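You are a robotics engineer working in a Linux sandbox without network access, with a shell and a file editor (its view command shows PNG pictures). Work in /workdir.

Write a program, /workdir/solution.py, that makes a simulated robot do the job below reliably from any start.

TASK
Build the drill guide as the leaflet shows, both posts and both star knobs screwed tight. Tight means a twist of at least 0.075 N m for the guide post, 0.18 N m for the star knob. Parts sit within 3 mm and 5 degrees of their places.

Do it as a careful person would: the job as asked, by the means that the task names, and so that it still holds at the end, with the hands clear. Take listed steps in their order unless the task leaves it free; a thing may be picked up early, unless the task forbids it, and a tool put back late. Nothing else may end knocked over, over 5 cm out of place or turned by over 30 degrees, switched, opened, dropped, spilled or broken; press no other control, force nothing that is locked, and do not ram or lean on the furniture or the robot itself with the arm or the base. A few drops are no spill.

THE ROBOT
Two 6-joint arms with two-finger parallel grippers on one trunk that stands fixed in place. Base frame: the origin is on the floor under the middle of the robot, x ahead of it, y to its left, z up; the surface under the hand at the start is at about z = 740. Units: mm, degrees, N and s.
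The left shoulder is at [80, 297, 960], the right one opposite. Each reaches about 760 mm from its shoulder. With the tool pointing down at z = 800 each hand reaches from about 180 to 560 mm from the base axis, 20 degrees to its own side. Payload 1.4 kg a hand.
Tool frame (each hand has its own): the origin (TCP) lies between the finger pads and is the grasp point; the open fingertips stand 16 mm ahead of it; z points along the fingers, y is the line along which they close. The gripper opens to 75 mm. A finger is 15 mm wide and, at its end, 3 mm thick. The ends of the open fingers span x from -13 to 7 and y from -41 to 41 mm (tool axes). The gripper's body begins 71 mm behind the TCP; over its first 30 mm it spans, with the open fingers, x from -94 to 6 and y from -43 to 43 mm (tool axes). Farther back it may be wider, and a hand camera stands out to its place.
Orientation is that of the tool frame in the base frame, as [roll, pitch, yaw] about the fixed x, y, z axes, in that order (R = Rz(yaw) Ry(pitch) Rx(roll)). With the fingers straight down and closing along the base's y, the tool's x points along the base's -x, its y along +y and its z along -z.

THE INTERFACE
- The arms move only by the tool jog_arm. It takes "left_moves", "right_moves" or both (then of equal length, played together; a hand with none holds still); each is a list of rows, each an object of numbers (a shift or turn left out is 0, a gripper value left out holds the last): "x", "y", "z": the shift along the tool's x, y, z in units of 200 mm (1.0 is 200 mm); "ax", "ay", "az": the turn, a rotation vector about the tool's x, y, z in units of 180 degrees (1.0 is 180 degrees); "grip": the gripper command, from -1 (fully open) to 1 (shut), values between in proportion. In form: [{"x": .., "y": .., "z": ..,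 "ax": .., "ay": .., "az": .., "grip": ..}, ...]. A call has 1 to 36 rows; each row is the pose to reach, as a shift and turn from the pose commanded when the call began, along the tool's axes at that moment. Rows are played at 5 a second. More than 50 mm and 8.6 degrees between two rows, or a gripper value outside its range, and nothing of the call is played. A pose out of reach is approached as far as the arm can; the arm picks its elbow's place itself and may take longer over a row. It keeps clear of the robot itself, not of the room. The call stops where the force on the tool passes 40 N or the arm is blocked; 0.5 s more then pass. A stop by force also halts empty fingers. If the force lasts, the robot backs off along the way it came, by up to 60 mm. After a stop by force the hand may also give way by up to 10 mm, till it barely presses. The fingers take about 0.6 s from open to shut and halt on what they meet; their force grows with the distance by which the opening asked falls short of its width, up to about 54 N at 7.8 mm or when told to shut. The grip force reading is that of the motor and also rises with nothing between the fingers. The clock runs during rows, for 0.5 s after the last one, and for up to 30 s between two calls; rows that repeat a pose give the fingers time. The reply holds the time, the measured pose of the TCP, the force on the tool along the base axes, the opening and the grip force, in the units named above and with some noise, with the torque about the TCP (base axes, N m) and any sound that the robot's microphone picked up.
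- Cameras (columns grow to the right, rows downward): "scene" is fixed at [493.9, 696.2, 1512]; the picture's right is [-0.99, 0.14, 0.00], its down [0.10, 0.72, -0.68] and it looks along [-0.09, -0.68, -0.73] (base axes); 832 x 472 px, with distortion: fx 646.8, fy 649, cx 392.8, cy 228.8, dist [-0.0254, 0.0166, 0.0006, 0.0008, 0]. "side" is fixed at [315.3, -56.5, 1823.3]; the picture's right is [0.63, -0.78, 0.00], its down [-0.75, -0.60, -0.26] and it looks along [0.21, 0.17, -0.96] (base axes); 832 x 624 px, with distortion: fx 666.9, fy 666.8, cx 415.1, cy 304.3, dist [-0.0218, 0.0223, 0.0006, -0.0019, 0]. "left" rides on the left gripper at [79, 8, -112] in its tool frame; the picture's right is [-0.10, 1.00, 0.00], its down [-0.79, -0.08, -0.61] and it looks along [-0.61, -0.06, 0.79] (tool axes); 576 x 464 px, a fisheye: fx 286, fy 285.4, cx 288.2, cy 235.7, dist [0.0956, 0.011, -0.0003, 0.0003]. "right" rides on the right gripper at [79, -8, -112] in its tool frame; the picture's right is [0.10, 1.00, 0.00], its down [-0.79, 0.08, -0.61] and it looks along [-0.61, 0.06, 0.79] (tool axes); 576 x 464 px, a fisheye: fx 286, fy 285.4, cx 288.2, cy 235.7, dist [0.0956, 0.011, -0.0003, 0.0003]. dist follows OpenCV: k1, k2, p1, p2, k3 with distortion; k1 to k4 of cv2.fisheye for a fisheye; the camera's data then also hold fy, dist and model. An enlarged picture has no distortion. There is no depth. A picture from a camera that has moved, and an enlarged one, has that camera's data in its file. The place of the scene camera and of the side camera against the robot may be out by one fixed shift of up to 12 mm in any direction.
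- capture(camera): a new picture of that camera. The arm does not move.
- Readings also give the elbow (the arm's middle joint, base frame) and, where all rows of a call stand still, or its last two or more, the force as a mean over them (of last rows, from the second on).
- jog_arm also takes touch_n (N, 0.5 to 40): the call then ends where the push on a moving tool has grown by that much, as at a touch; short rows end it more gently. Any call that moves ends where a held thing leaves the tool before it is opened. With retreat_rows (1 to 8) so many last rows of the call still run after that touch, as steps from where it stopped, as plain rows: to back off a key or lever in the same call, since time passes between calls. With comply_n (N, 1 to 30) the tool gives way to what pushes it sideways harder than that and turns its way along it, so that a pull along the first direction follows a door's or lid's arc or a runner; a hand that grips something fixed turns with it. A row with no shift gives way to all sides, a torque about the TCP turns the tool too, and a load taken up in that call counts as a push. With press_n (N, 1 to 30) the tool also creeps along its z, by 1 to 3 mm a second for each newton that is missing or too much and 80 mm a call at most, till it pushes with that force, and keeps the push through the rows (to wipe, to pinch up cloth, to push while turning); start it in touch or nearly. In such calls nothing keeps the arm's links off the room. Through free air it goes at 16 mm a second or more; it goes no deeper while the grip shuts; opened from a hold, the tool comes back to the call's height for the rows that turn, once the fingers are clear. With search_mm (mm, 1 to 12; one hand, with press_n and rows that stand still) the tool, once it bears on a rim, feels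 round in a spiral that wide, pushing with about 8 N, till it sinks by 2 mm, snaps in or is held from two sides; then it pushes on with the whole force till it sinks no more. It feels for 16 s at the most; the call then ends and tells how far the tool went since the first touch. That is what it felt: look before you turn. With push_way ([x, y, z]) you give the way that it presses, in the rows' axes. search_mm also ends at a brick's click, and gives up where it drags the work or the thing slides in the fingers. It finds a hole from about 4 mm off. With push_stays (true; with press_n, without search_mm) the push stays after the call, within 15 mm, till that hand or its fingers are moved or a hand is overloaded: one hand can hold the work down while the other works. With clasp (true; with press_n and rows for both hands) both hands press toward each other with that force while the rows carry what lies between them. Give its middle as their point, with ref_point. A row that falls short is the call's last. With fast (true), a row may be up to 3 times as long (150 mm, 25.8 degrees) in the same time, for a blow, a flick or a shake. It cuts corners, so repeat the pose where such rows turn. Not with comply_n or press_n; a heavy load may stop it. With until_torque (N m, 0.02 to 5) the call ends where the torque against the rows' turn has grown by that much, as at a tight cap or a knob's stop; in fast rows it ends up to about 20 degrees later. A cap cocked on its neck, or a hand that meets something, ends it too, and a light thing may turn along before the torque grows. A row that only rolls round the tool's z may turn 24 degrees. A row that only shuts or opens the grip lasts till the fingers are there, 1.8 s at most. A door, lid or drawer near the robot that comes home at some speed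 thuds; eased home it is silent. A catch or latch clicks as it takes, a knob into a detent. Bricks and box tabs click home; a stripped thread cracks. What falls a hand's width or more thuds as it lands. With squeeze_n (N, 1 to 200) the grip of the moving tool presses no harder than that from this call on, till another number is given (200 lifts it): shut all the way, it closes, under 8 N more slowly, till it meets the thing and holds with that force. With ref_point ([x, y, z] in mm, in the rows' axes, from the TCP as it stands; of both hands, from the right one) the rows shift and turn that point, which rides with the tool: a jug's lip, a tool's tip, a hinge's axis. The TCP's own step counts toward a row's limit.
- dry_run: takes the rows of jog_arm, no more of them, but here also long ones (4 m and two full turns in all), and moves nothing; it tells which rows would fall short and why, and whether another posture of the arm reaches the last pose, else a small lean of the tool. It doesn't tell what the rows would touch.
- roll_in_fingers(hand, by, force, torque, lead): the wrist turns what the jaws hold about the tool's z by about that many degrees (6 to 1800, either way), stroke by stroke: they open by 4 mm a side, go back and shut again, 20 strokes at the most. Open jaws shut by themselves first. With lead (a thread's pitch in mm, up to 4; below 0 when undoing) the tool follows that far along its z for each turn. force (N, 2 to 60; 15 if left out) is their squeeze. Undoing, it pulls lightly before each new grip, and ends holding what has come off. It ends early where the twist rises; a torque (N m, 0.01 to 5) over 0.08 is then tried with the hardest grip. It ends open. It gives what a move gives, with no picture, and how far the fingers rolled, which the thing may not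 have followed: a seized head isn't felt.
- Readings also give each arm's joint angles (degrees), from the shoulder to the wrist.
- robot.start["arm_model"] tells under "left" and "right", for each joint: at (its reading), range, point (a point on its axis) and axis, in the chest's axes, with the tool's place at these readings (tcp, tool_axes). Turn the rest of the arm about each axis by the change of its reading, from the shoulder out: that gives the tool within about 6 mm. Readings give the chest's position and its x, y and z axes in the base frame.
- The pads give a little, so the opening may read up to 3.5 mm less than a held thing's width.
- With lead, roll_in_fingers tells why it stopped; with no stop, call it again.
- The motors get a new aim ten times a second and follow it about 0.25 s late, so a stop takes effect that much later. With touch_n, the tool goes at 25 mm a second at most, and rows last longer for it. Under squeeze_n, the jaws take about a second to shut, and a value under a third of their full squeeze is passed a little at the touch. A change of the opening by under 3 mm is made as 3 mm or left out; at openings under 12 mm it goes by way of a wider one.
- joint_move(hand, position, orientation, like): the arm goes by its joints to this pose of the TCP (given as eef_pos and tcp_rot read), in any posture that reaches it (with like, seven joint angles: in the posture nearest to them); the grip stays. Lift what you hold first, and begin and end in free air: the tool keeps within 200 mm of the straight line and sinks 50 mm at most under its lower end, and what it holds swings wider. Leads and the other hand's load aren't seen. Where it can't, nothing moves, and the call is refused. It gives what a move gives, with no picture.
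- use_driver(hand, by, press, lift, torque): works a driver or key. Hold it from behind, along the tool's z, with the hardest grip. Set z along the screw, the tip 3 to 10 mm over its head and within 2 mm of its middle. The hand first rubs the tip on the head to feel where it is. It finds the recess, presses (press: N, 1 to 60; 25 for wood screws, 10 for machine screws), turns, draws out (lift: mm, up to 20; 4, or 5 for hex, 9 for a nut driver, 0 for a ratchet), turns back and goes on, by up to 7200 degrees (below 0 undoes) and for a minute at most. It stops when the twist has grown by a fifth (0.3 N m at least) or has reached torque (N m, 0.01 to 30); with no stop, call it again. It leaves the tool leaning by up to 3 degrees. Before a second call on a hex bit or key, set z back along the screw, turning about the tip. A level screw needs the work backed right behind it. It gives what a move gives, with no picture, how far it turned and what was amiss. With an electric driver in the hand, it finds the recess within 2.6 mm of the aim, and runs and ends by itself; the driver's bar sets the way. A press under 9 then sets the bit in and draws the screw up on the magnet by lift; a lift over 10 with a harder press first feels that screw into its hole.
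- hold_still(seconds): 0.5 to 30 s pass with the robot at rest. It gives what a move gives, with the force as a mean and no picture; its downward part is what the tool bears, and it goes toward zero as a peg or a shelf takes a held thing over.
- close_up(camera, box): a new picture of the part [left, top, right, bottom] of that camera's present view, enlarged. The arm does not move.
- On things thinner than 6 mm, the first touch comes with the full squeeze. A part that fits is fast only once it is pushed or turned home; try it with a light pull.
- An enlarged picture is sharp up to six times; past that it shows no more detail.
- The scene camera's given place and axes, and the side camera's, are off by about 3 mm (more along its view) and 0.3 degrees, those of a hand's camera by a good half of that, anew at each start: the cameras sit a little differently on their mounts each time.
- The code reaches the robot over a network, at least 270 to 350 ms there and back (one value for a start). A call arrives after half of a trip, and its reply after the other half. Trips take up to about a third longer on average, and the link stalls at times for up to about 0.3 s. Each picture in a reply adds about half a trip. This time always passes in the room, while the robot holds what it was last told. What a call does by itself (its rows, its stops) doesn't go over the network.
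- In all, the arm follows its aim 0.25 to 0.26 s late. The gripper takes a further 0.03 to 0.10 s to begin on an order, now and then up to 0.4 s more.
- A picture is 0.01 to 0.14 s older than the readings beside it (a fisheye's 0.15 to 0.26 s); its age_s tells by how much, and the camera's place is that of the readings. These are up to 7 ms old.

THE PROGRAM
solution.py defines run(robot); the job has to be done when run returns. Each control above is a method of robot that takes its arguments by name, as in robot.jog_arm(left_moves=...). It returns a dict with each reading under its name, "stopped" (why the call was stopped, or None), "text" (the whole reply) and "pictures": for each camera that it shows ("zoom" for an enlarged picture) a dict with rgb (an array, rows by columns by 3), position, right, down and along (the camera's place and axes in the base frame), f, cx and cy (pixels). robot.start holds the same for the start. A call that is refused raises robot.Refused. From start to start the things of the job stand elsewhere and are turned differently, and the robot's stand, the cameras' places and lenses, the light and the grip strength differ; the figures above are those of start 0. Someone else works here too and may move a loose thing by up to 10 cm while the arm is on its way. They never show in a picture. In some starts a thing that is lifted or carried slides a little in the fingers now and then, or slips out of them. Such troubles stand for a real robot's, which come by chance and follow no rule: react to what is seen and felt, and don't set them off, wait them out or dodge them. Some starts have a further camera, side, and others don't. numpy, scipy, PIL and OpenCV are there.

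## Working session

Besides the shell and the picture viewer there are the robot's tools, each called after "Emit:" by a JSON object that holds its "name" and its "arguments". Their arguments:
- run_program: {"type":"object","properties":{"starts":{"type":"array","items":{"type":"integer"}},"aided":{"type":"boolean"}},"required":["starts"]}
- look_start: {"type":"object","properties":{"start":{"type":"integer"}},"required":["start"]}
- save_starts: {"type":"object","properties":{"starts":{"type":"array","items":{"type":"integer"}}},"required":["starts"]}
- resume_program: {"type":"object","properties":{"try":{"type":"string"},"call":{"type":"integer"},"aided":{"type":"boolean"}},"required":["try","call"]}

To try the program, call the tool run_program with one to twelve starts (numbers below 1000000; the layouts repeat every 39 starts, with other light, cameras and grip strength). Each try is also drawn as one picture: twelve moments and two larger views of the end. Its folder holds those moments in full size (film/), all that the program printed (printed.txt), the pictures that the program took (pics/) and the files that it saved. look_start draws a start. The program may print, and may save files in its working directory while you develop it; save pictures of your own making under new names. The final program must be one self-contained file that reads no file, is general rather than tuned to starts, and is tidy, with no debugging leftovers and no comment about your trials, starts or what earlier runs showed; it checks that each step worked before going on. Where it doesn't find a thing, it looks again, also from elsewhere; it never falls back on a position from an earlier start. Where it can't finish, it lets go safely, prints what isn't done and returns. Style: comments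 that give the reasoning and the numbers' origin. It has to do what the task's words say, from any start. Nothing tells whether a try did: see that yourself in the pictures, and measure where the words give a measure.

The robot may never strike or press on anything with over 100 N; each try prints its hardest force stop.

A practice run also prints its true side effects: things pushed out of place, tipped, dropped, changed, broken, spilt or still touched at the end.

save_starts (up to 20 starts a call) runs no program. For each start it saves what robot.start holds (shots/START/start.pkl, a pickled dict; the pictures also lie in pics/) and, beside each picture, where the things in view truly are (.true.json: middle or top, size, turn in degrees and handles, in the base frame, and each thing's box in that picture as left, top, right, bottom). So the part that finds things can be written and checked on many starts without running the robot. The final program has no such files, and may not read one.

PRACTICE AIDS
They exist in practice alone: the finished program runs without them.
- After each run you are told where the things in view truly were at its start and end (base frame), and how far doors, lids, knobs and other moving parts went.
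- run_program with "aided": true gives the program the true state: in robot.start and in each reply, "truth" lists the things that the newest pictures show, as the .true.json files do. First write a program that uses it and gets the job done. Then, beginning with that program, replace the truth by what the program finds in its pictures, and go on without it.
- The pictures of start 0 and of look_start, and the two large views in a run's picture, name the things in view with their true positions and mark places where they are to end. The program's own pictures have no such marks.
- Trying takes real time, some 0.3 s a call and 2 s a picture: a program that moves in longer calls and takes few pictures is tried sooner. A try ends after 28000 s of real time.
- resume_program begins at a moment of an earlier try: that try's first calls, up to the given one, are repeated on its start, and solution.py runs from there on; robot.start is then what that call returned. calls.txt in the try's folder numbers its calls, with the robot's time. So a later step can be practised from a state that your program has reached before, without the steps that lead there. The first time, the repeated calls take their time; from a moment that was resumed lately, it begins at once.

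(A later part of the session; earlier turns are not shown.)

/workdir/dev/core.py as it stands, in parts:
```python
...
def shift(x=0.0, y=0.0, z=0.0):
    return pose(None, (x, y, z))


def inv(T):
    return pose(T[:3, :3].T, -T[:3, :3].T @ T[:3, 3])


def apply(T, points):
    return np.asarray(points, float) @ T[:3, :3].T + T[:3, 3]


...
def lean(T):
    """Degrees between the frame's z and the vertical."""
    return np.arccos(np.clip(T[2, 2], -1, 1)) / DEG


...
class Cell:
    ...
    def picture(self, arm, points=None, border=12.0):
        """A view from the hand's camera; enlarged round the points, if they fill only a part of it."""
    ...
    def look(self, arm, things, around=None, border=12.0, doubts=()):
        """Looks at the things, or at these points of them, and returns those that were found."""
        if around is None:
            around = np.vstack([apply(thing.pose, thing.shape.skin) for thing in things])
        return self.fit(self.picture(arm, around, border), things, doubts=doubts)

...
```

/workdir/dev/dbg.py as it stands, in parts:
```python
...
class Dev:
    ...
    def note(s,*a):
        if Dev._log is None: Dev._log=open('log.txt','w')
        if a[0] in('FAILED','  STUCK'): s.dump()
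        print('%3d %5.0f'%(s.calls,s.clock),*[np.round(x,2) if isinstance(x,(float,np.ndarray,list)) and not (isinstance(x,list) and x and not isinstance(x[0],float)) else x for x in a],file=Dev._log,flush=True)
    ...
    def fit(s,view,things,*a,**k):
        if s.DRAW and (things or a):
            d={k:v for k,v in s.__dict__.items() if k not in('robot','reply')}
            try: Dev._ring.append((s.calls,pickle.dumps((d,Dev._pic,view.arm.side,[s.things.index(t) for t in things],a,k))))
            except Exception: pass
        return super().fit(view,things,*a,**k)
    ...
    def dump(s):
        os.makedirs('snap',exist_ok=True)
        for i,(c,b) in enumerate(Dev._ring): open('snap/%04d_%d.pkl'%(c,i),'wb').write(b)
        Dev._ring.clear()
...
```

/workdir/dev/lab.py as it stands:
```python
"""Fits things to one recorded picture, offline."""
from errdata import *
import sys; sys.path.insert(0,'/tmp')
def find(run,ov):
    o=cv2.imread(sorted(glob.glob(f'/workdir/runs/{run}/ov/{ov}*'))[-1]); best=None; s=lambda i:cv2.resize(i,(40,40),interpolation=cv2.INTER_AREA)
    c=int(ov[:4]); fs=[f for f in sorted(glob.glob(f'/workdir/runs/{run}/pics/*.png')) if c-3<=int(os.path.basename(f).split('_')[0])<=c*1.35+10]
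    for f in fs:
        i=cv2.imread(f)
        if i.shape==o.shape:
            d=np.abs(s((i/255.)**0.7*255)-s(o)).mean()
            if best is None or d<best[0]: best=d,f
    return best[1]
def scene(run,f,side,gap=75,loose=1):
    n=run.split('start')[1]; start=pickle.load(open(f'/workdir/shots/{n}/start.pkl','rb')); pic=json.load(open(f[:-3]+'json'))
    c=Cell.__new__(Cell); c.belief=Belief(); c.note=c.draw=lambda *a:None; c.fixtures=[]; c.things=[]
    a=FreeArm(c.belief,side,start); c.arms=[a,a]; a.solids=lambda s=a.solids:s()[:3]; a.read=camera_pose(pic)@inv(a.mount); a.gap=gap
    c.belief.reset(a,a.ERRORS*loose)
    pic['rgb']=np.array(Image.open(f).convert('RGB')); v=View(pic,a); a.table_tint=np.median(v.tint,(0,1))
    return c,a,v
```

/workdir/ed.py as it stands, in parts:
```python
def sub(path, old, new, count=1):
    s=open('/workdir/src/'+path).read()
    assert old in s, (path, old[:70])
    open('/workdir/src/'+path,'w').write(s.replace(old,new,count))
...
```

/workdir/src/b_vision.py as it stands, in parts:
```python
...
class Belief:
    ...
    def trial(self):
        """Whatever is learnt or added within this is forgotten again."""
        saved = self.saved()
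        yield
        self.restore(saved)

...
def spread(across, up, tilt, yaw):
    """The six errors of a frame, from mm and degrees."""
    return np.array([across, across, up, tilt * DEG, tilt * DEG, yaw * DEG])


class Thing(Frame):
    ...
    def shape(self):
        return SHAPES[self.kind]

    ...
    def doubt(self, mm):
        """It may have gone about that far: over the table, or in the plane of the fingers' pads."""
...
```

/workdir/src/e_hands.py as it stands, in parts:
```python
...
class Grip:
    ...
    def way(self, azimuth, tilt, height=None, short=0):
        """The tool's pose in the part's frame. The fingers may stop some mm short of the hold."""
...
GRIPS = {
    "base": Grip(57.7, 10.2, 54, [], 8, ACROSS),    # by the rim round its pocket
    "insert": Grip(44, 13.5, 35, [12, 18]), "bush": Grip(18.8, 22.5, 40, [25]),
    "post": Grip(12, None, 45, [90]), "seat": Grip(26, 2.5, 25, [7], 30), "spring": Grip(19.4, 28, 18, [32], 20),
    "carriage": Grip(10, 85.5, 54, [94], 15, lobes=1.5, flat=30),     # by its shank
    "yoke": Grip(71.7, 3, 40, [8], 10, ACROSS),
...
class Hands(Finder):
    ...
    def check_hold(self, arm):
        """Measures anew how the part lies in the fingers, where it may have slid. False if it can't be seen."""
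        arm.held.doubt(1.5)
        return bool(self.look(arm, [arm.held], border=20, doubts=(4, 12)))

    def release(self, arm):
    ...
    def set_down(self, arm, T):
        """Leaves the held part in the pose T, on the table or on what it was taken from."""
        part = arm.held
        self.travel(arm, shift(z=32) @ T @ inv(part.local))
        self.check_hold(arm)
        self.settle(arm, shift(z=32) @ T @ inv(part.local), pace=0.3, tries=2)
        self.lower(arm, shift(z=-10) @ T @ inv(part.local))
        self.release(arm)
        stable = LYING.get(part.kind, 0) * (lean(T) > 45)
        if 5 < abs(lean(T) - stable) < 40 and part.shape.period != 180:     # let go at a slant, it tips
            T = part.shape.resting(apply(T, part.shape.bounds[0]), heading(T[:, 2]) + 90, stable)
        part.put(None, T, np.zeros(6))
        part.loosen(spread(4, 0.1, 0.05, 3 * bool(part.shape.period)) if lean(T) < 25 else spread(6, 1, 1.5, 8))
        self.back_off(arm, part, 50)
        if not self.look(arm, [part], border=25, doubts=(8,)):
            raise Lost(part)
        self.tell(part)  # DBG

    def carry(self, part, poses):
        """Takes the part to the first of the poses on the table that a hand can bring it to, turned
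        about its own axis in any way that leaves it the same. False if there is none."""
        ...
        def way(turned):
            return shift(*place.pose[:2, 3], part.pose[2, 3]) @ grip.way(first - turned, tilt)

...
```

```bash
cd /workdir && cat src/c_motion.py
```

```text
# ---------------------------------------------------------------------------------------------
# Moving and looking
# ---------------------------------------------------------------------------------------------

class Failed(Exception):
    """A step that could not be done, or did not work."""


class Blocked(Failed):
    """A hand has no way to a pose; it has not moved."""


class Lost(Failed):
    """A thing is not where it was."""

    def __init__(self, thing, how="is no longer where it was"):
        super().__init__("the %s %s" % (thing.kind, how))
        self.kind, self.near = thing.kind, thing.middle
        thing.proof = 0.0


class Arm(Limb):
    """An arm with its hand: what it can reach, the room it takes up, and what it holds."""

    def __init__(self, belief, side, start):
        super().__init__(belief, side, start)
        self.aim = self.read        # the reading that the present command is expected to give
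        self.held = None
        self.grip = self.source = None      # how it is held, and the pose that it was taken from

    def as_read(self, T, exact=False):
        """What the readings show when the tool is truly at T. If exact, the motor also goes through
        its backlash; with nothing to correct it rests in the middle, where its jitter does no harm."""
        read = T
        for _ in range(4 if exact else 2):      # each round leaves about a tenth of the miss
            effect = self.effects_at(read)
            read = T @ inv(step(effect @ self.errors))
        turn = self.swing_for(read) - self.swing - self.behind
        if exact and abs(turn) > 0.03 * DEG:
            read = read @ step(effect[:, 0] * np.sign(turn) * self.BACKLASH)
        return read

    def posture(self, T, spare=4):
        """Joint angles for the true pose T with that many degrees to spare at each limit, or None."""
        q = self.solve(self.as_read(T))
        if q is None or (np.abs(q - self.limits.mean(1)) > np.ptp(self.limits, axis=1) / 2 - spare * DEG).any():
            return None
        return q if self.bend(q) > self.LEAST_BEND + 2 * spare * DEG else None

    def pose_at(self, q):
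        return self.forward(q)[0] @ step(self.effects(q) @ self.errors)

    def solids(self, q=None, gap=None):
        """The shapes of fingers, gripper, camera, wrist and forearm, each with its pose."""
        T, q = (self.pose, self.q) if q is None else (self.pose_at(q), q)
        gap = self.gap if gap is None else gap
        _, axes, points = self.forward(q)
        roll = q[5] * (self.axes[5] @ self.tool[:3, 2]) / DEG
        along = unit(points[3] - points[2])
        return [(SHAPES["finger+"], T @ shift(y=gap / 2)), (SHAPES["finger-"], T @ shift(y=-gap / 2)),
                (SHAPES["gripper"], T), (SHAPES["camera"], T),
                (SHAPES["wrist"], T @ shift(x=-44) @ spun(-roll) @ shift(x=44)),
                (SHAPES["forearm"], pose(np.c_[axes[2], cross(along, axes[2]), along], points[2]))]


class Cell:
    """The robot, and the things that it knows of."""

    def __init__(self, robot):
        self.robot = robot
        self.belief = Belief()
        self.arms = [Arm(self.belief, side, robot.start) for side in ("left", "right")]
        self.fixtures = [(SHAPES["trunk"], chest_pose(robot.start))]
        self.fixtures += [(SHAPES["foot"], shift(*arm.shoulder)) for arm in self.arms]
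        self.things = []
        self.random = np.random.default_rng(0)

    def other(self, arm):
        return self.arms[arm is self.arms[0]]

    def call(self, name, **arguments):
        try:
            reply = getattr(self.robot, name)(**arguments)
        except self.robot.Refused as refusal:
            raise Failed("%s was refused: %s" % (name, refusal)) from refusal
        if "left_eef_pos" in reply:
            for arm in self.arms:
                arm.take(reply)
        return reply

    def of_kind(self, kind):
        return [thing for thing in self.things if thing.kind == kind]

    def family(self, thing):
        """The thing, what it stands in, and all else that stands in that."""
        return [t for t in self.things if t.root is thing.root]

    def forget(self, thing):
        self.things = [t for t in self.things if t is not thing]
        self.belief.forget(thing)

    # Moving ----------------------------------------------------------------------------------

    def jog(self, arm, aims, gap=None, pace=1.0, rest=1, free=True, **options):
        """Plays a path of poses, as they are read. Returns why it was stopped, or None."""
        grip = {} if gap is None else {"grip": float(np.clip(1 - gap / 37.5, -1, 1))}
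        aims = list(aims)
        while aims:
            # A call has 36 rows at the most, and a rotation vector tells of less than half a turn.
            path = [arm.aim]
            while aims and len(path) + rest <= 36 and norm(difference(arm.aim, path[-1])[3:]) < 168 * DEG:
                change = difference(path[-1], aims[0])
                n = int(max(norm(change[:3]) / 46, norm(change[3:]) / (8.4 * DEG)) / pace) + 1
                path.append(moved(path[-1], change / n) if n > 1 else aims.pop(0))
            rows = []
            for aim in path[1:] + path[-1:] * (0 if aims else rest):
                change = inv(arm.aim) @ aim
                numbers = np.r_[change[:3, 3] / 200, rotvec(change) / np.pi].tolist()
                rows.append(dict(zip(("x", "y", "z", "ax", "ay", "az"), numbers), **grip))
            swing = arm.swing
            reply = self.call("jog_arm", **{arm.side + "_moves": rows}, **options)
            arm.jolt(arm.swing - swing)
            arm.aim = path[-1]
            if reply["stopped"] or "press_n" in options:
                arm.aim = arm.read
            if arm.held and (arm.gap < 3 or "left the tool" in (reply["stopped"] or "")):
                part, arm.held = arm.held, None
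                lost = Lost(part, "slipped out of the fingers")
                self.forget(part)
                raise lost
            if reply["stopped"]:
                return reply["stopped"]
        if free:
            # Part of a miss is the joints' friction, which stays; part is chance, which doesn't.
            miss = difference(arm.aim, arm.read)
            arm.aim = moved(arm.aim, miss * (0.6 if norm(miss[:3]) < 2.5 else 1))
        return None

    def move(self, arm, T, **options):
        """A straight move to the true pose T."""
        if self.jog(arm, [arm.as_read(T, exact=True)], **options):
            raise Failed("the %s hand met something" % arm.side)

    def settle(self, arm, T, within=0.7, point=(0, 0, 0), tries=6, **options):
        """Goes to T and corrects until that point of the tool is so near its place sideways, and
        twice that in height: each move ends about 0.7 mm off, by chance. Corrections add up, so it
        gives up where something holds the hand back with more than the joints' usual friction."""
        for tried in range(tries):
            miss = apply(arm.pose, point) - apply(T, point)
            if tried and arm.force @ unit(miss) > 10:
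                self.note("  HELD BACK", miss, arm.force)  # DBG
                break
            if norm(miss[:2]) < within and abs(miss[2]) < 2 * within and norm(difference(T, arm.pose)[3:]) < within * DEG:
                break
            self.move(arm, T, **options)

    def set_gap(self, arm, gap, **options):
        self.jog(arm, [arm.aim], gap, free=False, **options)

    def room(self, arm, q, gap=None, enough=40.0, close=(), alone=False, without=None):
        """How far the arm, in posture q, and what it holds keep from the things, the table, the
        trunk and, unless alone, the other arm. If things are named as close, the fingers and what they hold
        may touch these and the table. One thing may be left out altogether."""
        solids = arm.solids(q, gap)
        front, body = solids[:2], solids[2:]
        if arm.held:
            front.append((arm.held.shape, body[0][1] @ arm.held.local))
        # The other arm is given 20 mm more, since the robot's own guard stops short of it.
        least = clearance(front + body, [] if alone else self.other(arm).solids(), enough + 20) - 20
        least = clearance(front + body, self.fixtures, least)
        for shape, T in body if close else front + body:
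            least = min(least, (shape.skin @ T[2, :3]).min() + T[2, 3] - TABLE)
        things = [thing for thing in self.things if thing not in (arm.held, without)]
        least = clearance(body, [(thing.shape, thing.pose) for thing in things], least)
        return clearance(front, [(thing.shape, thing.pose) for thing in things if thing not in close], least)

    def route(self, arm, nodes, gap, margin):
        """The shortest chain of the postures from the first to the second that keeps the margin from
        everything, each with the length of its leg; None if there is none."""
        rooms = np.array([self.room(arm, q, gap) for q in nodes])
        nodes = np.array([q for i, q in enumerate(nodes) if i < 2 or rooms[i] > min(margin, *rooms[:2])])
        places = np.array([arm.forward(q)[0][:3, 3] for q in nodes])
        # A turn of the wrist sweeps the camera, some 150 mm from the fingers.
        lengths = norm(places[:, None] - places) + 150 * norm(nodes[:, None, 3:] - nodes[:, 3:]) + 1

        @functools.cache
        def is_free(i, j):
            done = 0.0
            while done < lengths[i, j]:
                q = nodes[i] + (nodes[j] - nodes[i]) * done / lengths[i, j]
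                # Near both ends there may be no more room than the ends themselves have.
                need = min(margin, *(rooms[:2] - 2 + 0.1 * norm(places[:2] - arm.forward(q)[0][:3, 3])))
                spare = self.room(arm, q, gap, margin + 35) - need
                if spare < 0:
                    return False
                done += spare + 6
            return True

        costs = lengths + 40
        for _ in range(250):
            before = dijkstra(costs, indices=0, return_predecessors=True)[1]
            if before[1] < 0:
                break
            chain = [1]
            while chain[0]:
                chain.insert(0, before[chain[0]])
            legs = list(zip(chain, chain[1:]))
            blocked = next((leg for leg in legs if not is_free(*leg)), None)
            if blocked is None:
                return [(nodes[j], lengths[i, j]) for i, j in legs]
            costs[blocked] = costs[blocked[::-1]] = 0
        return None

    def travel(self, arm, goal, gap=None, persist=True):
        """Goes to the true pose goal by a way that keeps clear of everything. It tries points over
        and behind both ends first and, if it is to persist, random postures near them after that."""
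        end = arm.posture(goal, 2)
        if end is None or self.room(arm, end, gap) < 0:
            raise Blocked("the %s hand can't get there" % arm.side)
        ends, vias = [arm.q, end], []
        for T, rise, back in itertools.product((arm.pose, goal), (0, 40, 90, 150, 220), (0, 60, 150)):
            home = unit((arm.shoulder - T[:3, 3]) * [1, 1, 0])
            vias.append(arm.posture(shift(*(rise * UP + back * home)) @ T) if rise or back else None)
        for azimuth, far in itertools.product(np.array([-50, -20, 10, 40]) * np.sign(arm.shoulder[1]), (300, 450)):
            point = apply(spun(azimuth), [far, 0, 0]) + [*arm.shoulder[:2], 1060]
            vias.append(arm.posture(tool_pose(point, azimuth, 25)))
        for margin in (18, 14, 10, 7) if persist else (18,):
            chain = self.route(arm, ends + [q for q in vias if q is not None], max(gap or 0, arm.gap), margin)
            if chain:
                break
            vias += [arm.posture(arm.pose_at(q + self.random.normal(0, size * DEG, 6)))
                     for q in ends for size in (4, 8, 16, 25) * 4]
        else:
            raise Blocked("no free way for the %s hand" % arm.side)
        aims, start = [], arm.q
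        for q, length in chain:
            aims += [arm.forward(between)[0] for between in np.linspace(start, q, int(length / 45) + 2)[1:]]
            start = q
        self.note("travel", arm.side, len(chain), len(aims), goal[:3, 3], margin)  # DBG
        stopped = self.jog(arm, aims, gap)
        if stopped:
            raise Failed("the %s hand was stopped on its way: %s" % (arm.side, stopped))

    # Looking ---------------------------------------------------------------------------------

    def blockers(self, arm, thing):
        """What may hide the thing from this arm's camera."""
        return (arm.solids()[:3] + self.other(arm).solids() + self.fixtures
                + [(other.shape, other.pose) for other in self.things if other is not thing])

    def picture(self, arm, points=None, border=12.0):
        """A view from the hand's camera; enlarged round the points, if they fill only a part of it."""
        # A picture is a little older than the readings, and the arm may still be settling.
        self.belief.loosen(arm, np.r_[np.zeros(len(arm.ERRORS) - 6), spread(0.15, 0.15, 0.03, 0.03)])
        box = None
        if points is not None:
            points = apply(inv(arm.camera.pose), points)
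            pixels = arm.lens.project(points)
            size = np.array([arm.lens.width, arm.lens.height])
            low, high = pixels.min(0).clip(0, size), pixels.max(0).clip(0, size)
            # Enlargements are sharp up to six times, which is a box of 96 pixels.
            side = int(max(96, (high - low).max() + 2 * border * arm.lens.f[0] / norm(points).min()))
            if side < 380:
                corner = np.clip((low + high - side) / 2, 0, size - side).astype(int)
                box = np.r_[corner, corner + side].tolist()
        if box:
            picture = self.call("close_up", camera=arm.side, box=box)["pictures"]["zoom"]
        else:
            picture = self.call("capture", camera=arm.side)["pictures"][arm.side]
        return View(picture, arm)

    def fit(self, view, things, least=0.4, doubts=()):
        """Corrects the places of the things by a view; returns those that were found in it. What is
        not where it was believed is sought again as if it had gone as far as each of the doubts."""
        found = []
        for thing in things:
            # A hand sees what it holds from so near that a right match gets 0.55 and more; but so does
            # a post that has slid lengthwise. The other hand sees it too poorly to move it far.
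            own = thing.parent is view.arm
            best, after = max(least, 0.5 * own), None
            for doubt in (0,) if thing.parent is self.other(view.arm) else (0, *doubts):
                with self.belief.trial():
                    if doubt:
                        thing.doubt(doubt)
                    fit = Fit(view, thing, functools.partial(self.blockers, view.arm, thing)).run()
                    share = fit.count and fit.colour_share()  # DBG
                    good = (fit.support > max(best, least + 0.1 * bool(doubt)) and fit.surprise < 7
                            and fit.count > 14 and fit.colour_share() > 0.25)
                    fit.count and self.note("  fit", view.arm.side, thing.kind, "sup %.2f n %d sur %.1f col %.2f" % (fit.support, fit.count, fit.surprise, share), ("DOUBT%d" % doubt if doubt else "") + str(good).replace("True", "ok" if doubt else "True"))  # DBG
                    if good:
                        fit.keep()
                        thing.support, thing.proof = fit.support, max(thing.proof, fit.support)
                        best, after = fit.support + 0.07, self.belief.saved()
                if own and best < 0.75:
                    continue
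                # If something else of the same piece has been found, the piece has not moved.
                if after or fit.count < 40 or any(t.root is thing.root for t in found):
                    break
            if after:
                self.belief.restore(after)
                found.append(thing)
            else:
                thing.support, thing.proof = fit.support, thing.proof * np.exp(-fit.count / 120)
            thing.missed = not after and fit.count > 100
        self.draw(view, things, found)  # DBG
        return found

    def look(self, arm, things, around=None, border=12.0, doubts=()):
        """Looks at the things, or at these points of them, and returns those that were found."""
        if around is None:
            around = np.vstack([apply(thing.pose, thing.shape.skin) for thing in things])
        return self.fit(self.picture(arm, around, border), things, doubts=doubts)

    def calibrate(self, arm):
        """Finds the camera's true place on the hand from the outline of the open fingers."""
        fingers = [Thing(self.belief, kind, arm, shift(y=side * arm.gap / 2), spread(0.25, 0.25, 0.2, 0.2))
                   for kind, side in (("finger+", 1), ("finger-", -1))]
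        view = self.picture(arm, np.vstack([apply(f.pose, [(0, 0, 16), (0, 10, -15), (0, -10, -15)])
                                            for f in fingers]), 5)
        for finger in fingers:
            before = self.belief.saved()
            fit = Fit(view, finger, list).run()
            if fit.support > 0.4:
                fit.keep()
            else:
                self.belief.restore(before)
            self.note("  finger", fit.support, fit.surprise, difference(arm.mount, arm.camera.local) * [1, 1, 1, 57, 57, 57])  # DBG
```

```bash
cd /workdir && grep -n "^class \|^def " src/a_geometry.py src/b_vision.py && sed -n '/^class Belief/,/^class Limb/p' src/a_geometry.py src/b_vision.py | head -190
```

```text
src/a_geometry.py:24:def pose(R=None, p=(0, 0, 0)):
src/a_geometry.py:32:def shift(x=0.0, y=0.0, z=0.0):
src/a_geometry.py:36:def inv(T):
src/a_geometry.py:40:def apply(T, points):
src/a_geometry.py:44:def rot(vector):
src/a_geometry.py:48:def rotvec(R):
src/a_geometry.py:52:def spun(degrees):
src/a_geometry.py:56:def step(six):
src/a_geometry.py:62:def difference(A, B):
src/a_geometry.py:67:def moved(T, six):
src/a_geometry.py:72:def adjoint(T):
src/a_geometry.py:80:def norm(v):
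src/a_geometry.py:84:def unit(v):
src/a_geometry.py:88:def cross(a, b):
src/a_geometry.py:92:def angle_about(axis, a, b):
src/a_geometry.py:97:def heading(v):
src/a_geometry.py:101:def lean(T):
src/a_geometry.py:106:def upright(T):
src/a_geometry.py:112:def tool_pose(point, azimuth, tilt):
src/a_geometry.py:121:class Shape:
src/a_geometry.py:249:def clearance(solids, others, enough):
src/a_geometry.py:276:def base_shape():
src/a_geometry.py:291:def ring_shape(colour, r, height, mouth, bore, bevel):
src/a_geometry.py:298:def bush_shape():
src/a_geometry.py:303:def post_shape(k=1.0):
src/a_geometry.py:311:def sheen_shape():
src/a_geometry.py:319:def spring_shape():
src/a_geometry.py:325:def carriage_shape():
src/a_geometry.py:348:def yoke_shape():
src/a_geometry.py:362:def knob_shape():
src/a_geometry.py:372:def rack_shape():
src/a_geometry.py:380:def rest_shape():
src/a_geometry.py:386:def finger_shape(side):
src/a_geometry.py:406:def gripper_shape():
src/b_vision.py:7:class Lens:
src/b_vision.py:42:def camera_pose(picture):
src/b_vision.py:47:def chest_pose(readings):
src/b_vision.py:51:class View(Lens):
src/b_vision.py:152:class Belief:
src/b_vision.py:203:class Frame:
src/b_vision.py:241:def spread(across, up, tilt, yaw):
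src/b_vision.py:246:class Thing(Frame):
src/b_vision.py:285:class Kinematics:
src/b_vision.py:354:class Limb(Kinematics):
src/b_vision.py:446:def hidden(points, eye, solids, grow=0.6):
src/b_vision.py:460:class Fit:
class Belief:
    """The covariance of all estimates. Each owner keeps its own mean and takes corrections."""

    def __init__(self):
        self.cov = np.zeros((0, 0))
        self.rows = {}

    def reset(self, owner, sigma):
        """Gives the owner's estimate these errors, unrelated to any other. Sigma is a vector, or
        a matrix with one independent error in each column."""
        if owner not in self.rows:
            self.rows[owner] = slice(len(self.cov), len(self.cov) + len(sigma))
            self.cov = np.pad(self.cov, (0, len(sigma)))
        rows = self.rows[owner]
        self.cov[rows] = self.cov[:, rows] = 0
        self.loosen(owner, sigma)

    def saved(self):
        return self.cov.copy(), dict(self.rows), [dict(vars(owner)) for owner in self.rows]

    def restore(self, saved):
        self.cov, self.rows, states = saved
        for owner, state in zip(self.rows, states):
            vars(owner).update(state)

    @contextlib.contextmanager
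    def trial(self):
        """Whatever is learnt or added within this is forgotten again."""
        saved = self.saved()
        yield
        self.restore(saved)

    def forget(self, owner):
        gone = self.rows.pop(owner)
        self.cov = np.delete(np.delete(self.cov, gone, 0), gone, 1)
        size = gone.stop - gone.start
        for other, rows in self.rows.items():
            if rows.start > gone.start:
                self.rows[other] = slice(rows.start - size, rows.stop - size)

    def loosen(self, owner, sigma):
        rows = self.rows[owner]
        sigma = np.diag(sigma) if np.ndim(sigma) == 1 else sigma
        self.cov[rows, rows] += sigma @ sigma.T

    def correct(self, change):
        for owner, rows in self.rows.items():
            if change[rows].any():
                owner.correct(change[rows])


class Frame:
    """An uncertain pose that rides on a parent: an arm, another frame, or the room (None)."""

    def __init__(self, belief, parent, local, sigma):
        self.belief = belief
        self.put(parent, local, sigma)

    def put(self, parent, local, sigma):
        self.parent, self.local = parent, local
        self.belief.reset(self, sigma)

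    def correct(self, change):
        self.local = self.local @ step(change)

    @property
    def pose(self):
        return self.local if self.parent is None else self.parent.pose @ self.local

    def hand_over(self, parent):
        """From now on it rides on this parent; what is known of its place stays the same."""
        local = self.pose if parent is None else inv(parent.pose) @ self.pose
        change = np.eye(len(self.belief.cov))
        change[self.belief.rows[self]] = self.sway()
        if parent is not None:
            change[self.belief.rows[self]] -= adjoint(inv(local)) @ parent.sway()
        self.belief.cov = change @ self.belief.cov @ change.T
        self.parent, self.local = parent, local

    def sway(self):
        """How the frame moves, in its own axes, with each of the filter's unknowns."""
        if self.parent is None:
            J = np.zeros((6, len(self.belief.cov)))
        else:
            J = adjoint(inv(self.local)) @ self.parent.sway()
        J[:, self.belief.rows[self]] += np.eye(6)
        return J


def spread(across, up, tilt, yaw):
    """The six errors of a frame, from mm and degrees."""
    return np.array([across, across, up, tilt * DEG, tilt * DEG, yaw * DEG])


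class Thing(Frame):
    def __init__(self, belief, kind, parent, local, sigma):
        super().__init__(belief, parent, local, sigma)
        self.kind = kind
        self.support = 0.0      # the share of its edges that the last look found
        self.missed = False     # it should have shown well in the last look, and did not
        self.proof = 0.0        # its best support so far; each look that misses it takes some away
        self.fitted = False     # it is built into the guide

    @property
    def shape(self):
        return SHAPES[self.kind]

    @property
    def middle(self):
        return apply(self.pose, self.shape.bounds[0])

    @property
    def root(self):
        """The thing itself, or what it stands in."""
        return self.parent.root if isinstance(self.parent, Thing) else self

    def loosen(self, sigma):
        """Adds errors that are meant in the room's axes, about the thing's middle."""
        self.belief.loosen(self, adjoint(inv(self.pose) @ shift(*self.middle)) * sigma)

    def doubt(self, mm):
        """It may have gone about that far: over the table, or in the plane of the fingers' pads."""
        root = self.root
        if root.parent is None:
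            root.loosen(spread(mm, 0, 0, 0.6 * mm * (root.shape.period > 0 or lean(root.pose) > 10)))
            if root.kind == "rack" and self.kind == "post":     # it stands loosely in its hole
                self.belief.loosen(self, spread(0, 0, 1, 0))
        else:
            sigma = np.r_[mm, 0.15, mm, np.array([0.3, 1.7 * mm, 0.6]) * DEG]
            self.belief.loosen(root, adjoint(inv(root.local) @ shift(*TIP)) * sigma)
            self.belief.loosen(root, spread(0, 0, 0, mm * bool(root.shape.period)))


class Kinematics:
    """The arm's six joints, from the model that the robot gives."""

    JOINTS = [0, 1, 3, 4, 5, 6]     # the third of the seven readings belongs to no joint
    LEAST_BEND = 15 * DEG           # with a straighter elbow the arm can't be steered

    def __init__(self, model, chest):
        def column(name):
            return np.array(model[name], float)[self.JOINTS]

        self.axes = unit(column("axis")) @ chest[:3, :3].T
        self.points = apply(chest, column("point"))
        self.rest, self.limits = column("at") * DEG, column("range") * DEG
        u, _, v = np.linalg.svd(np.array(model["tool_axes"]).T)
        self.tool = chest @ pose(u @ v, model["tcp"])
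        self.shoulder = self.points[0]
        # The last two axes meet in a point that lies in the plane of the arm.
        self.wrist = self.points[5] + self.axes[5] * ((self.points[4] - self.points[5]) @ self.axes[5])

    def forward(self, q):
        """The tool's pose, and each joint's axis and a point on it."""
        R, p = np.eye(3), np.zeros(3)
        axes, points = np.empty((6, 3)), np.empty((6, 3))
        for i in range(6):
            axes[i], points[i] = R @ self.axes[i], R @ self.points[i] + p
            R = R @ rot(self.axes[i] * (q[i] - self.rest[i]))
            p = points[i] - R @ self.points[i]
        return pose(R, p) @ self.tool, axes, points

    @staticmethod
    def jacobian(T, axes, points):
        return np.r_[np.cross(axes, T[:3, 3] - points).T, axes.T]

    def bend(self, q):
        """How far the elbow is from straight."""
        upper, fore = self.points[2] - self.points[1], self.points[3] - self.points[2]
        return q[2] - self.rest[2] + angle_about(self.axes[1], upper, fore)

    def swing_for(self, goal):
        """The first joint's turn from its rest for a pose of the tool."""
        wrist = apply(goal @ inv(self.tool), self.wrist)
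        return angle_about(self.axes[0], self.wrist - self.shoulder, wrist - self.shoulder)

    def solve(self, goal):
        """The joint angles for a pose of the tool, elbow up; None if it is too far. The limits are
        not looked at."""
        def turned(axis, angle, point):
            return shift(*point) @ pose(rot(axis * angle)) @ shift(*-point)

        axes, points, wrist = self.axes, self.points, self.wrist
        motion, swing = goal @ inv(self.tool), self.swing_for(goal)
        motion = turned(axes[0], -swing, points[0]) @ motion
        last = motion[:3, :3] @ axes[5]
        pitch = angle_about(axes[1], axes[5], last)
        hand = rot(axes[1] * pitch)
        yaw = angle_about(hand @ axes[4], hand @ axes[5], last)
        roll = angle_about(last, rot(hand @ axes[4] * yaw) @ hand @ axes[1], motion[:3, :3] @ axes[1])
```

```bash
cd /workdir && cat > /tmp/e1.py <<'EOF'
from ed import *
sub('e_hands.py','''        arm.held.doubt(1.5)
        return bool(self.look(arm, [arm.held], border=20, doubts=(4, 12)))
''','''        part = arm.held
        part.doubt(1.5)
        view = self.picture(arm, apply(part.pose, part.shape.skin), 20)

        def support(slide):
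            with self.belief.trial():
                part.local = part.local @ shift(z=-slide)
                part.doubt(2 * bool(slide))
                return (part.support if self.fit(view, [part]) else 0) - 0.06 * bool(slide)

        # A post that has slid lengthwise still fits well where it was, so other heights are tried.
        if part.kind == "post" and lean(part.pose) < 45 and support(0) < 0.66:
            slide = max(range(0, 41, 8), key=support)
            self.note("  SLID", slide)  # DBG
            part.local = part.local @ shift(z=-slide)
            part.doubt(2 * bool(slide))
        return bool(self.fit(view, [part], doubts=(4, 12)))
''')
EOF
PYTHONPATH=. python3 /tmp/e1.py && ./build.sh && cat > /tmp/t14.py <<'EOF'
import sys; sys.path.insert(0,'/workdir/dev')
from lab import *
import copy
for run,ov,tilt in(('031_start22','0234',44),('031_start22','0214',44),('031_start21','0289',28),('031_start24','0205',28)):
    f=find(run,ov); r=[]
    c,a,v=scene(run,f,'left',11.2); b=copy.copy(a); b.solids=lambda:[]; c.arms=[a,b]
    w=GRIPS['post'].way(110,tilt); t=Thing(c.belief,'post',a,inv(w),spread(.8,.5,.7,0)); c.things=[t]; a.held=t
    c.picture=lambda *x:v; c.note=lambda *x: print(*x) if 'SLID' in x[0] else None
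    ok=Hands.check_hold(c,a); print(run,ov,ok,'%.2f(%.1f)'%(t.support,-(w@t.local)[2,3]))
EOF
python3 /tmp/t14.py; cat dev/dbg.py | head -80; cat st.sh lv.sh
```

```text
  SLID 40
031_start22 0234 True 0.65(32.9)
031_start22 0214 True 0.69(0.8)
031_start21 0289 True 0.73(-1.2)
031_start24 0205 True 0.71(-0.5)
import sys; sys.path.insert(0,'/workdir/dev')
from core import *
import pickle,time
np.set_printoptions(suppress=True,linewidth=200,precision=2)
KIND={'drill guide base':'base','centre insert':'insert','spring seat':'seat','top yoke':'yoke','chuck carriage':'carriage','star knob':'knob','return spring':'spring','guide post':'post','drill bush':'bush','post rack':'rack','carriage rest':'rest'}
def overlay(view,things,blockers,path=None,k=2,col=(0,255,0),img=None):
    if img is None:
        g=(view.rgb/255.)**0.7*255
        img=cv2.resize(g.astype(np.uint8),None,fx=k,fy=k,interpolation=cv2.INTER_CUBIC)
    for t in things:
        if t.kind=='rest': continue
        try: F=Fit(view,t,lambda:blockers(t)); F.view=view; px=F.outline(spacing=4)[0]
        except Exception as e: continue
        for x,y in px[view.within(px,0)]:
            cv2.circle(img,(int((x+.5)*k),int((y+.5)*k)),1 if k>1 else 0,col,-1)
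    if path: cv2.imwrite(path,img[...,::-1])
    return img

import os
class Dev:
    """Mixed into the job in practice runs."""
    _log=None; _n=0; calls=0; clock=0; truth={}; DRAW=True
    def note(s,*a):
        if Dev._log is None: Dev._log=open('log.txt','w')
        if a[0] in('FAILED','  STUCK'): s.dump()
        print('%3d %5.0f'%(s.calls,s.clock),*[np.round(x,2) if isinstance(x,(float,np.ndarray,list)) and not (isinstance(x,list) and x and not isinstance(x[0],float)) else x for x in a],file=Dev._log,flush=True)
    _ring=collections.deque(maxlen=4)
    def fit(s,view,things,*a,**k):
        if s.DRAW and (things or a):
            d={k:v for k,v in s.__dict__.items() if k not in('robot','reply')}
            try: Dev._ring.append((s.calls,pickle.dumps((d,Dev._pic,view.arm.side,[s.things.index(t) for t in things],a,k))))
            except Exception: pass
        return super().fit(view,things,*a,**k)
    _pic=None
    def dump(s):
        os.makedirs('snap',exist_ok=True)
        for i,(c,b) in enumerate(Dev._ring): open('snap/%04d_%d.pkl'%(c,i),'wb').write(b)
        Dev._ring.clear()
    def call(s,name,**kw):
        r=super().call(name,**kw)
        if name in('capture','close_up'): Dev._pic=dict(list(r['pictures'].values())[0])
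        pass; s.calls+=1; s.clock=r.get('clock',s.clock)
        if r.get('stopped'): s.note('   STOP',name,r['stopped'][:110])
        for line in r['text'].split('\n'):
            if name not in('capture','close_up') and not line.startswith(('left','right','chest','clock','stopped')): s.note('   TEXT',line[:150])
        if 'truth' in r:
            s.truth=r['truth']; s.watch_truth()
        s.reply=r
        return r
    _last={}
    def watch_truth(s):
        # logs things that moved or tipped while no hand held their kind
        for kind in set(KIND.values()):
            now=[x for x in s.truth if KIND.get(x['name'])==kind]
            old=Dev._last.setdefault(kind,[])
            held=any(a.held and a.held.kind==kind for a in s.arms)
            for x in now:
                c=np.array(x['centre'])
                near=[o for o in old if norm(np.array(o['centre'])-c)<4 and abs((o.get('tilt') or 0)-(x.get('tilt') or 0))<8]
                if not near:
                    if not held and len(old)>=COUNTS.get(kind,1): s.note('   TRUTH moved',kind,x['centre'],'tilt',x.get('tilt'),'yaw',x['yaw'])
                    old.append(x)
                else: near[0].update(x) if held else None
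    def draw(s,view,things,found):
        if not s.DRAW: return
        bl=lambda t:s.blockers(view.arm,t)
        img=overlay(view,found,bl,k=1); img=overlay(view,[t for t in things if t not in found],bl,k=1,col=(255,0,255),img=img)
        os.makedirs('ov',exist_ok=True); Dev._n+=1; cv2.imwrite('ov/%04d_%s%d.jpg'%(s.calls,view.arm.side[0],Dev._n%10),img[...,::-1],[1,92])
    def tell(s,t):
        c=apply(t.pose,t.shape.bounds[0]); tr=[x for x in s.truth if KIND.get(x['name'])==t.kind]
        x=min(tr,key=lambda x:norm(np.array(x['centre'])-c)) if tr else None
        s.note('  ',t.kind,'believed',c,'foot %.1f lean %.1f'%(t.pose[2,3],lean(t.pose)),*(['true',x['centre'],x['foot_top_z'],x.get('tilt'),x['yaw']] if x else []))
    def true(s,t):
        c=apply(t.pose,t.shape.bounds[0]); tr=[x for x in s.truth if KIND.get(x['name'])==t.kind]
        x=min(tr,key=lambda x:norm(np.array(x['centre'])-c)) if tr else None
        return x and '%s z%d t%s y%d'%([int(v) for v in x['centre'][:2]],x['foot_top_z'][0],x.get('tilt'),x['yaw'])
    def checkpoint(s,tag):
        r,s.robot=s.robot,None; rep,s.reply=getattr(s,'reply',None),None
        pickle.dump(s.__dict__,open('ck_%s.pkl'%tag,'wb')); s.robot=r; s.reply=rep; s.note('CHECKPOINT',tag,'call',s.calls)
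    @classmethod
#!/bin/bash
# st.sh RUN : one line per start
for d in /workdir/runs/$1_start*; do echo -n "${d##*start}: "; awk '/=====/{k=substr($4,1,4)} /CAUGHT|RUBS|STUCK/{printf "%s:%s%s ", k, $3, ($4!="")?"("int($4)")":""} /FAILED|GAVE|CRASH|INJECT|END|no viewpoint/{c=$1; $1=$2=""; gsub(/FAILED|the /,""); gsub(/ +/," "); printf "[%s%s] ", c, substr($0,1,48)} {l=$1} END{print k}' $d/log.txt | cut -c1-${2:-420}; done
#!/bin/bash
# lv.sh RUNDIR from to keep-regex [width]
awk -v a=$2 -v b=$3 '$1>=a && $1<=b' /workdir/runs/$1/log.txt | grep -E "$4" | sed -E 's/np.float64//g; s/ +/ /g; s/\[ /[/g; s/ \]/]/g; s/^ //' | cut -c1-${5:-140}
```

```bash
cd /workdir && python3 - <<'EOF'
import json
drops={32:[2],33:[1],35:[8],36:[10],37:[3],38:[1,11],40:[8],41:[2,4],42:[0,6],43:[9,3]}
json.dump({str(k):{"steps":list(range(12)),"drop":v,"screw":["post","knob"],"tries":8} for k,v in drops.items()},open('dev/plans.json','w'))
EOF
cat solution.py; cat build.sh; cd dev && timeout 500 python3 sim.py 3 | tail -5
```

```text
import sys; sys.path.insert(0,'/workdir/dev')
from x13 import run
#!/bin/bash
cd /workdir; cat src/*.py > dev/core.py; python3 -c "import sys; sys.path.insert(0,'dev'); import core"
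3 ok 27s 360,0,90 Rl-1/10 |in l-1/10 v3 |bu l-5/20 v3 |po l-3/28 v3 sl10/160 v1 |po l-3/28 v2 sr10/160 v-1 |se l-0/28 v4 |se l-1/28 v3 |sp l-1/20 v4 |sp l-2/28 v4 |ca r-5/36 v4 |yo r-2/10 v4 |kn r-2/20 v4 sl10/140 v3 |kn r-1/10 v4 sr10/140 v-3
```

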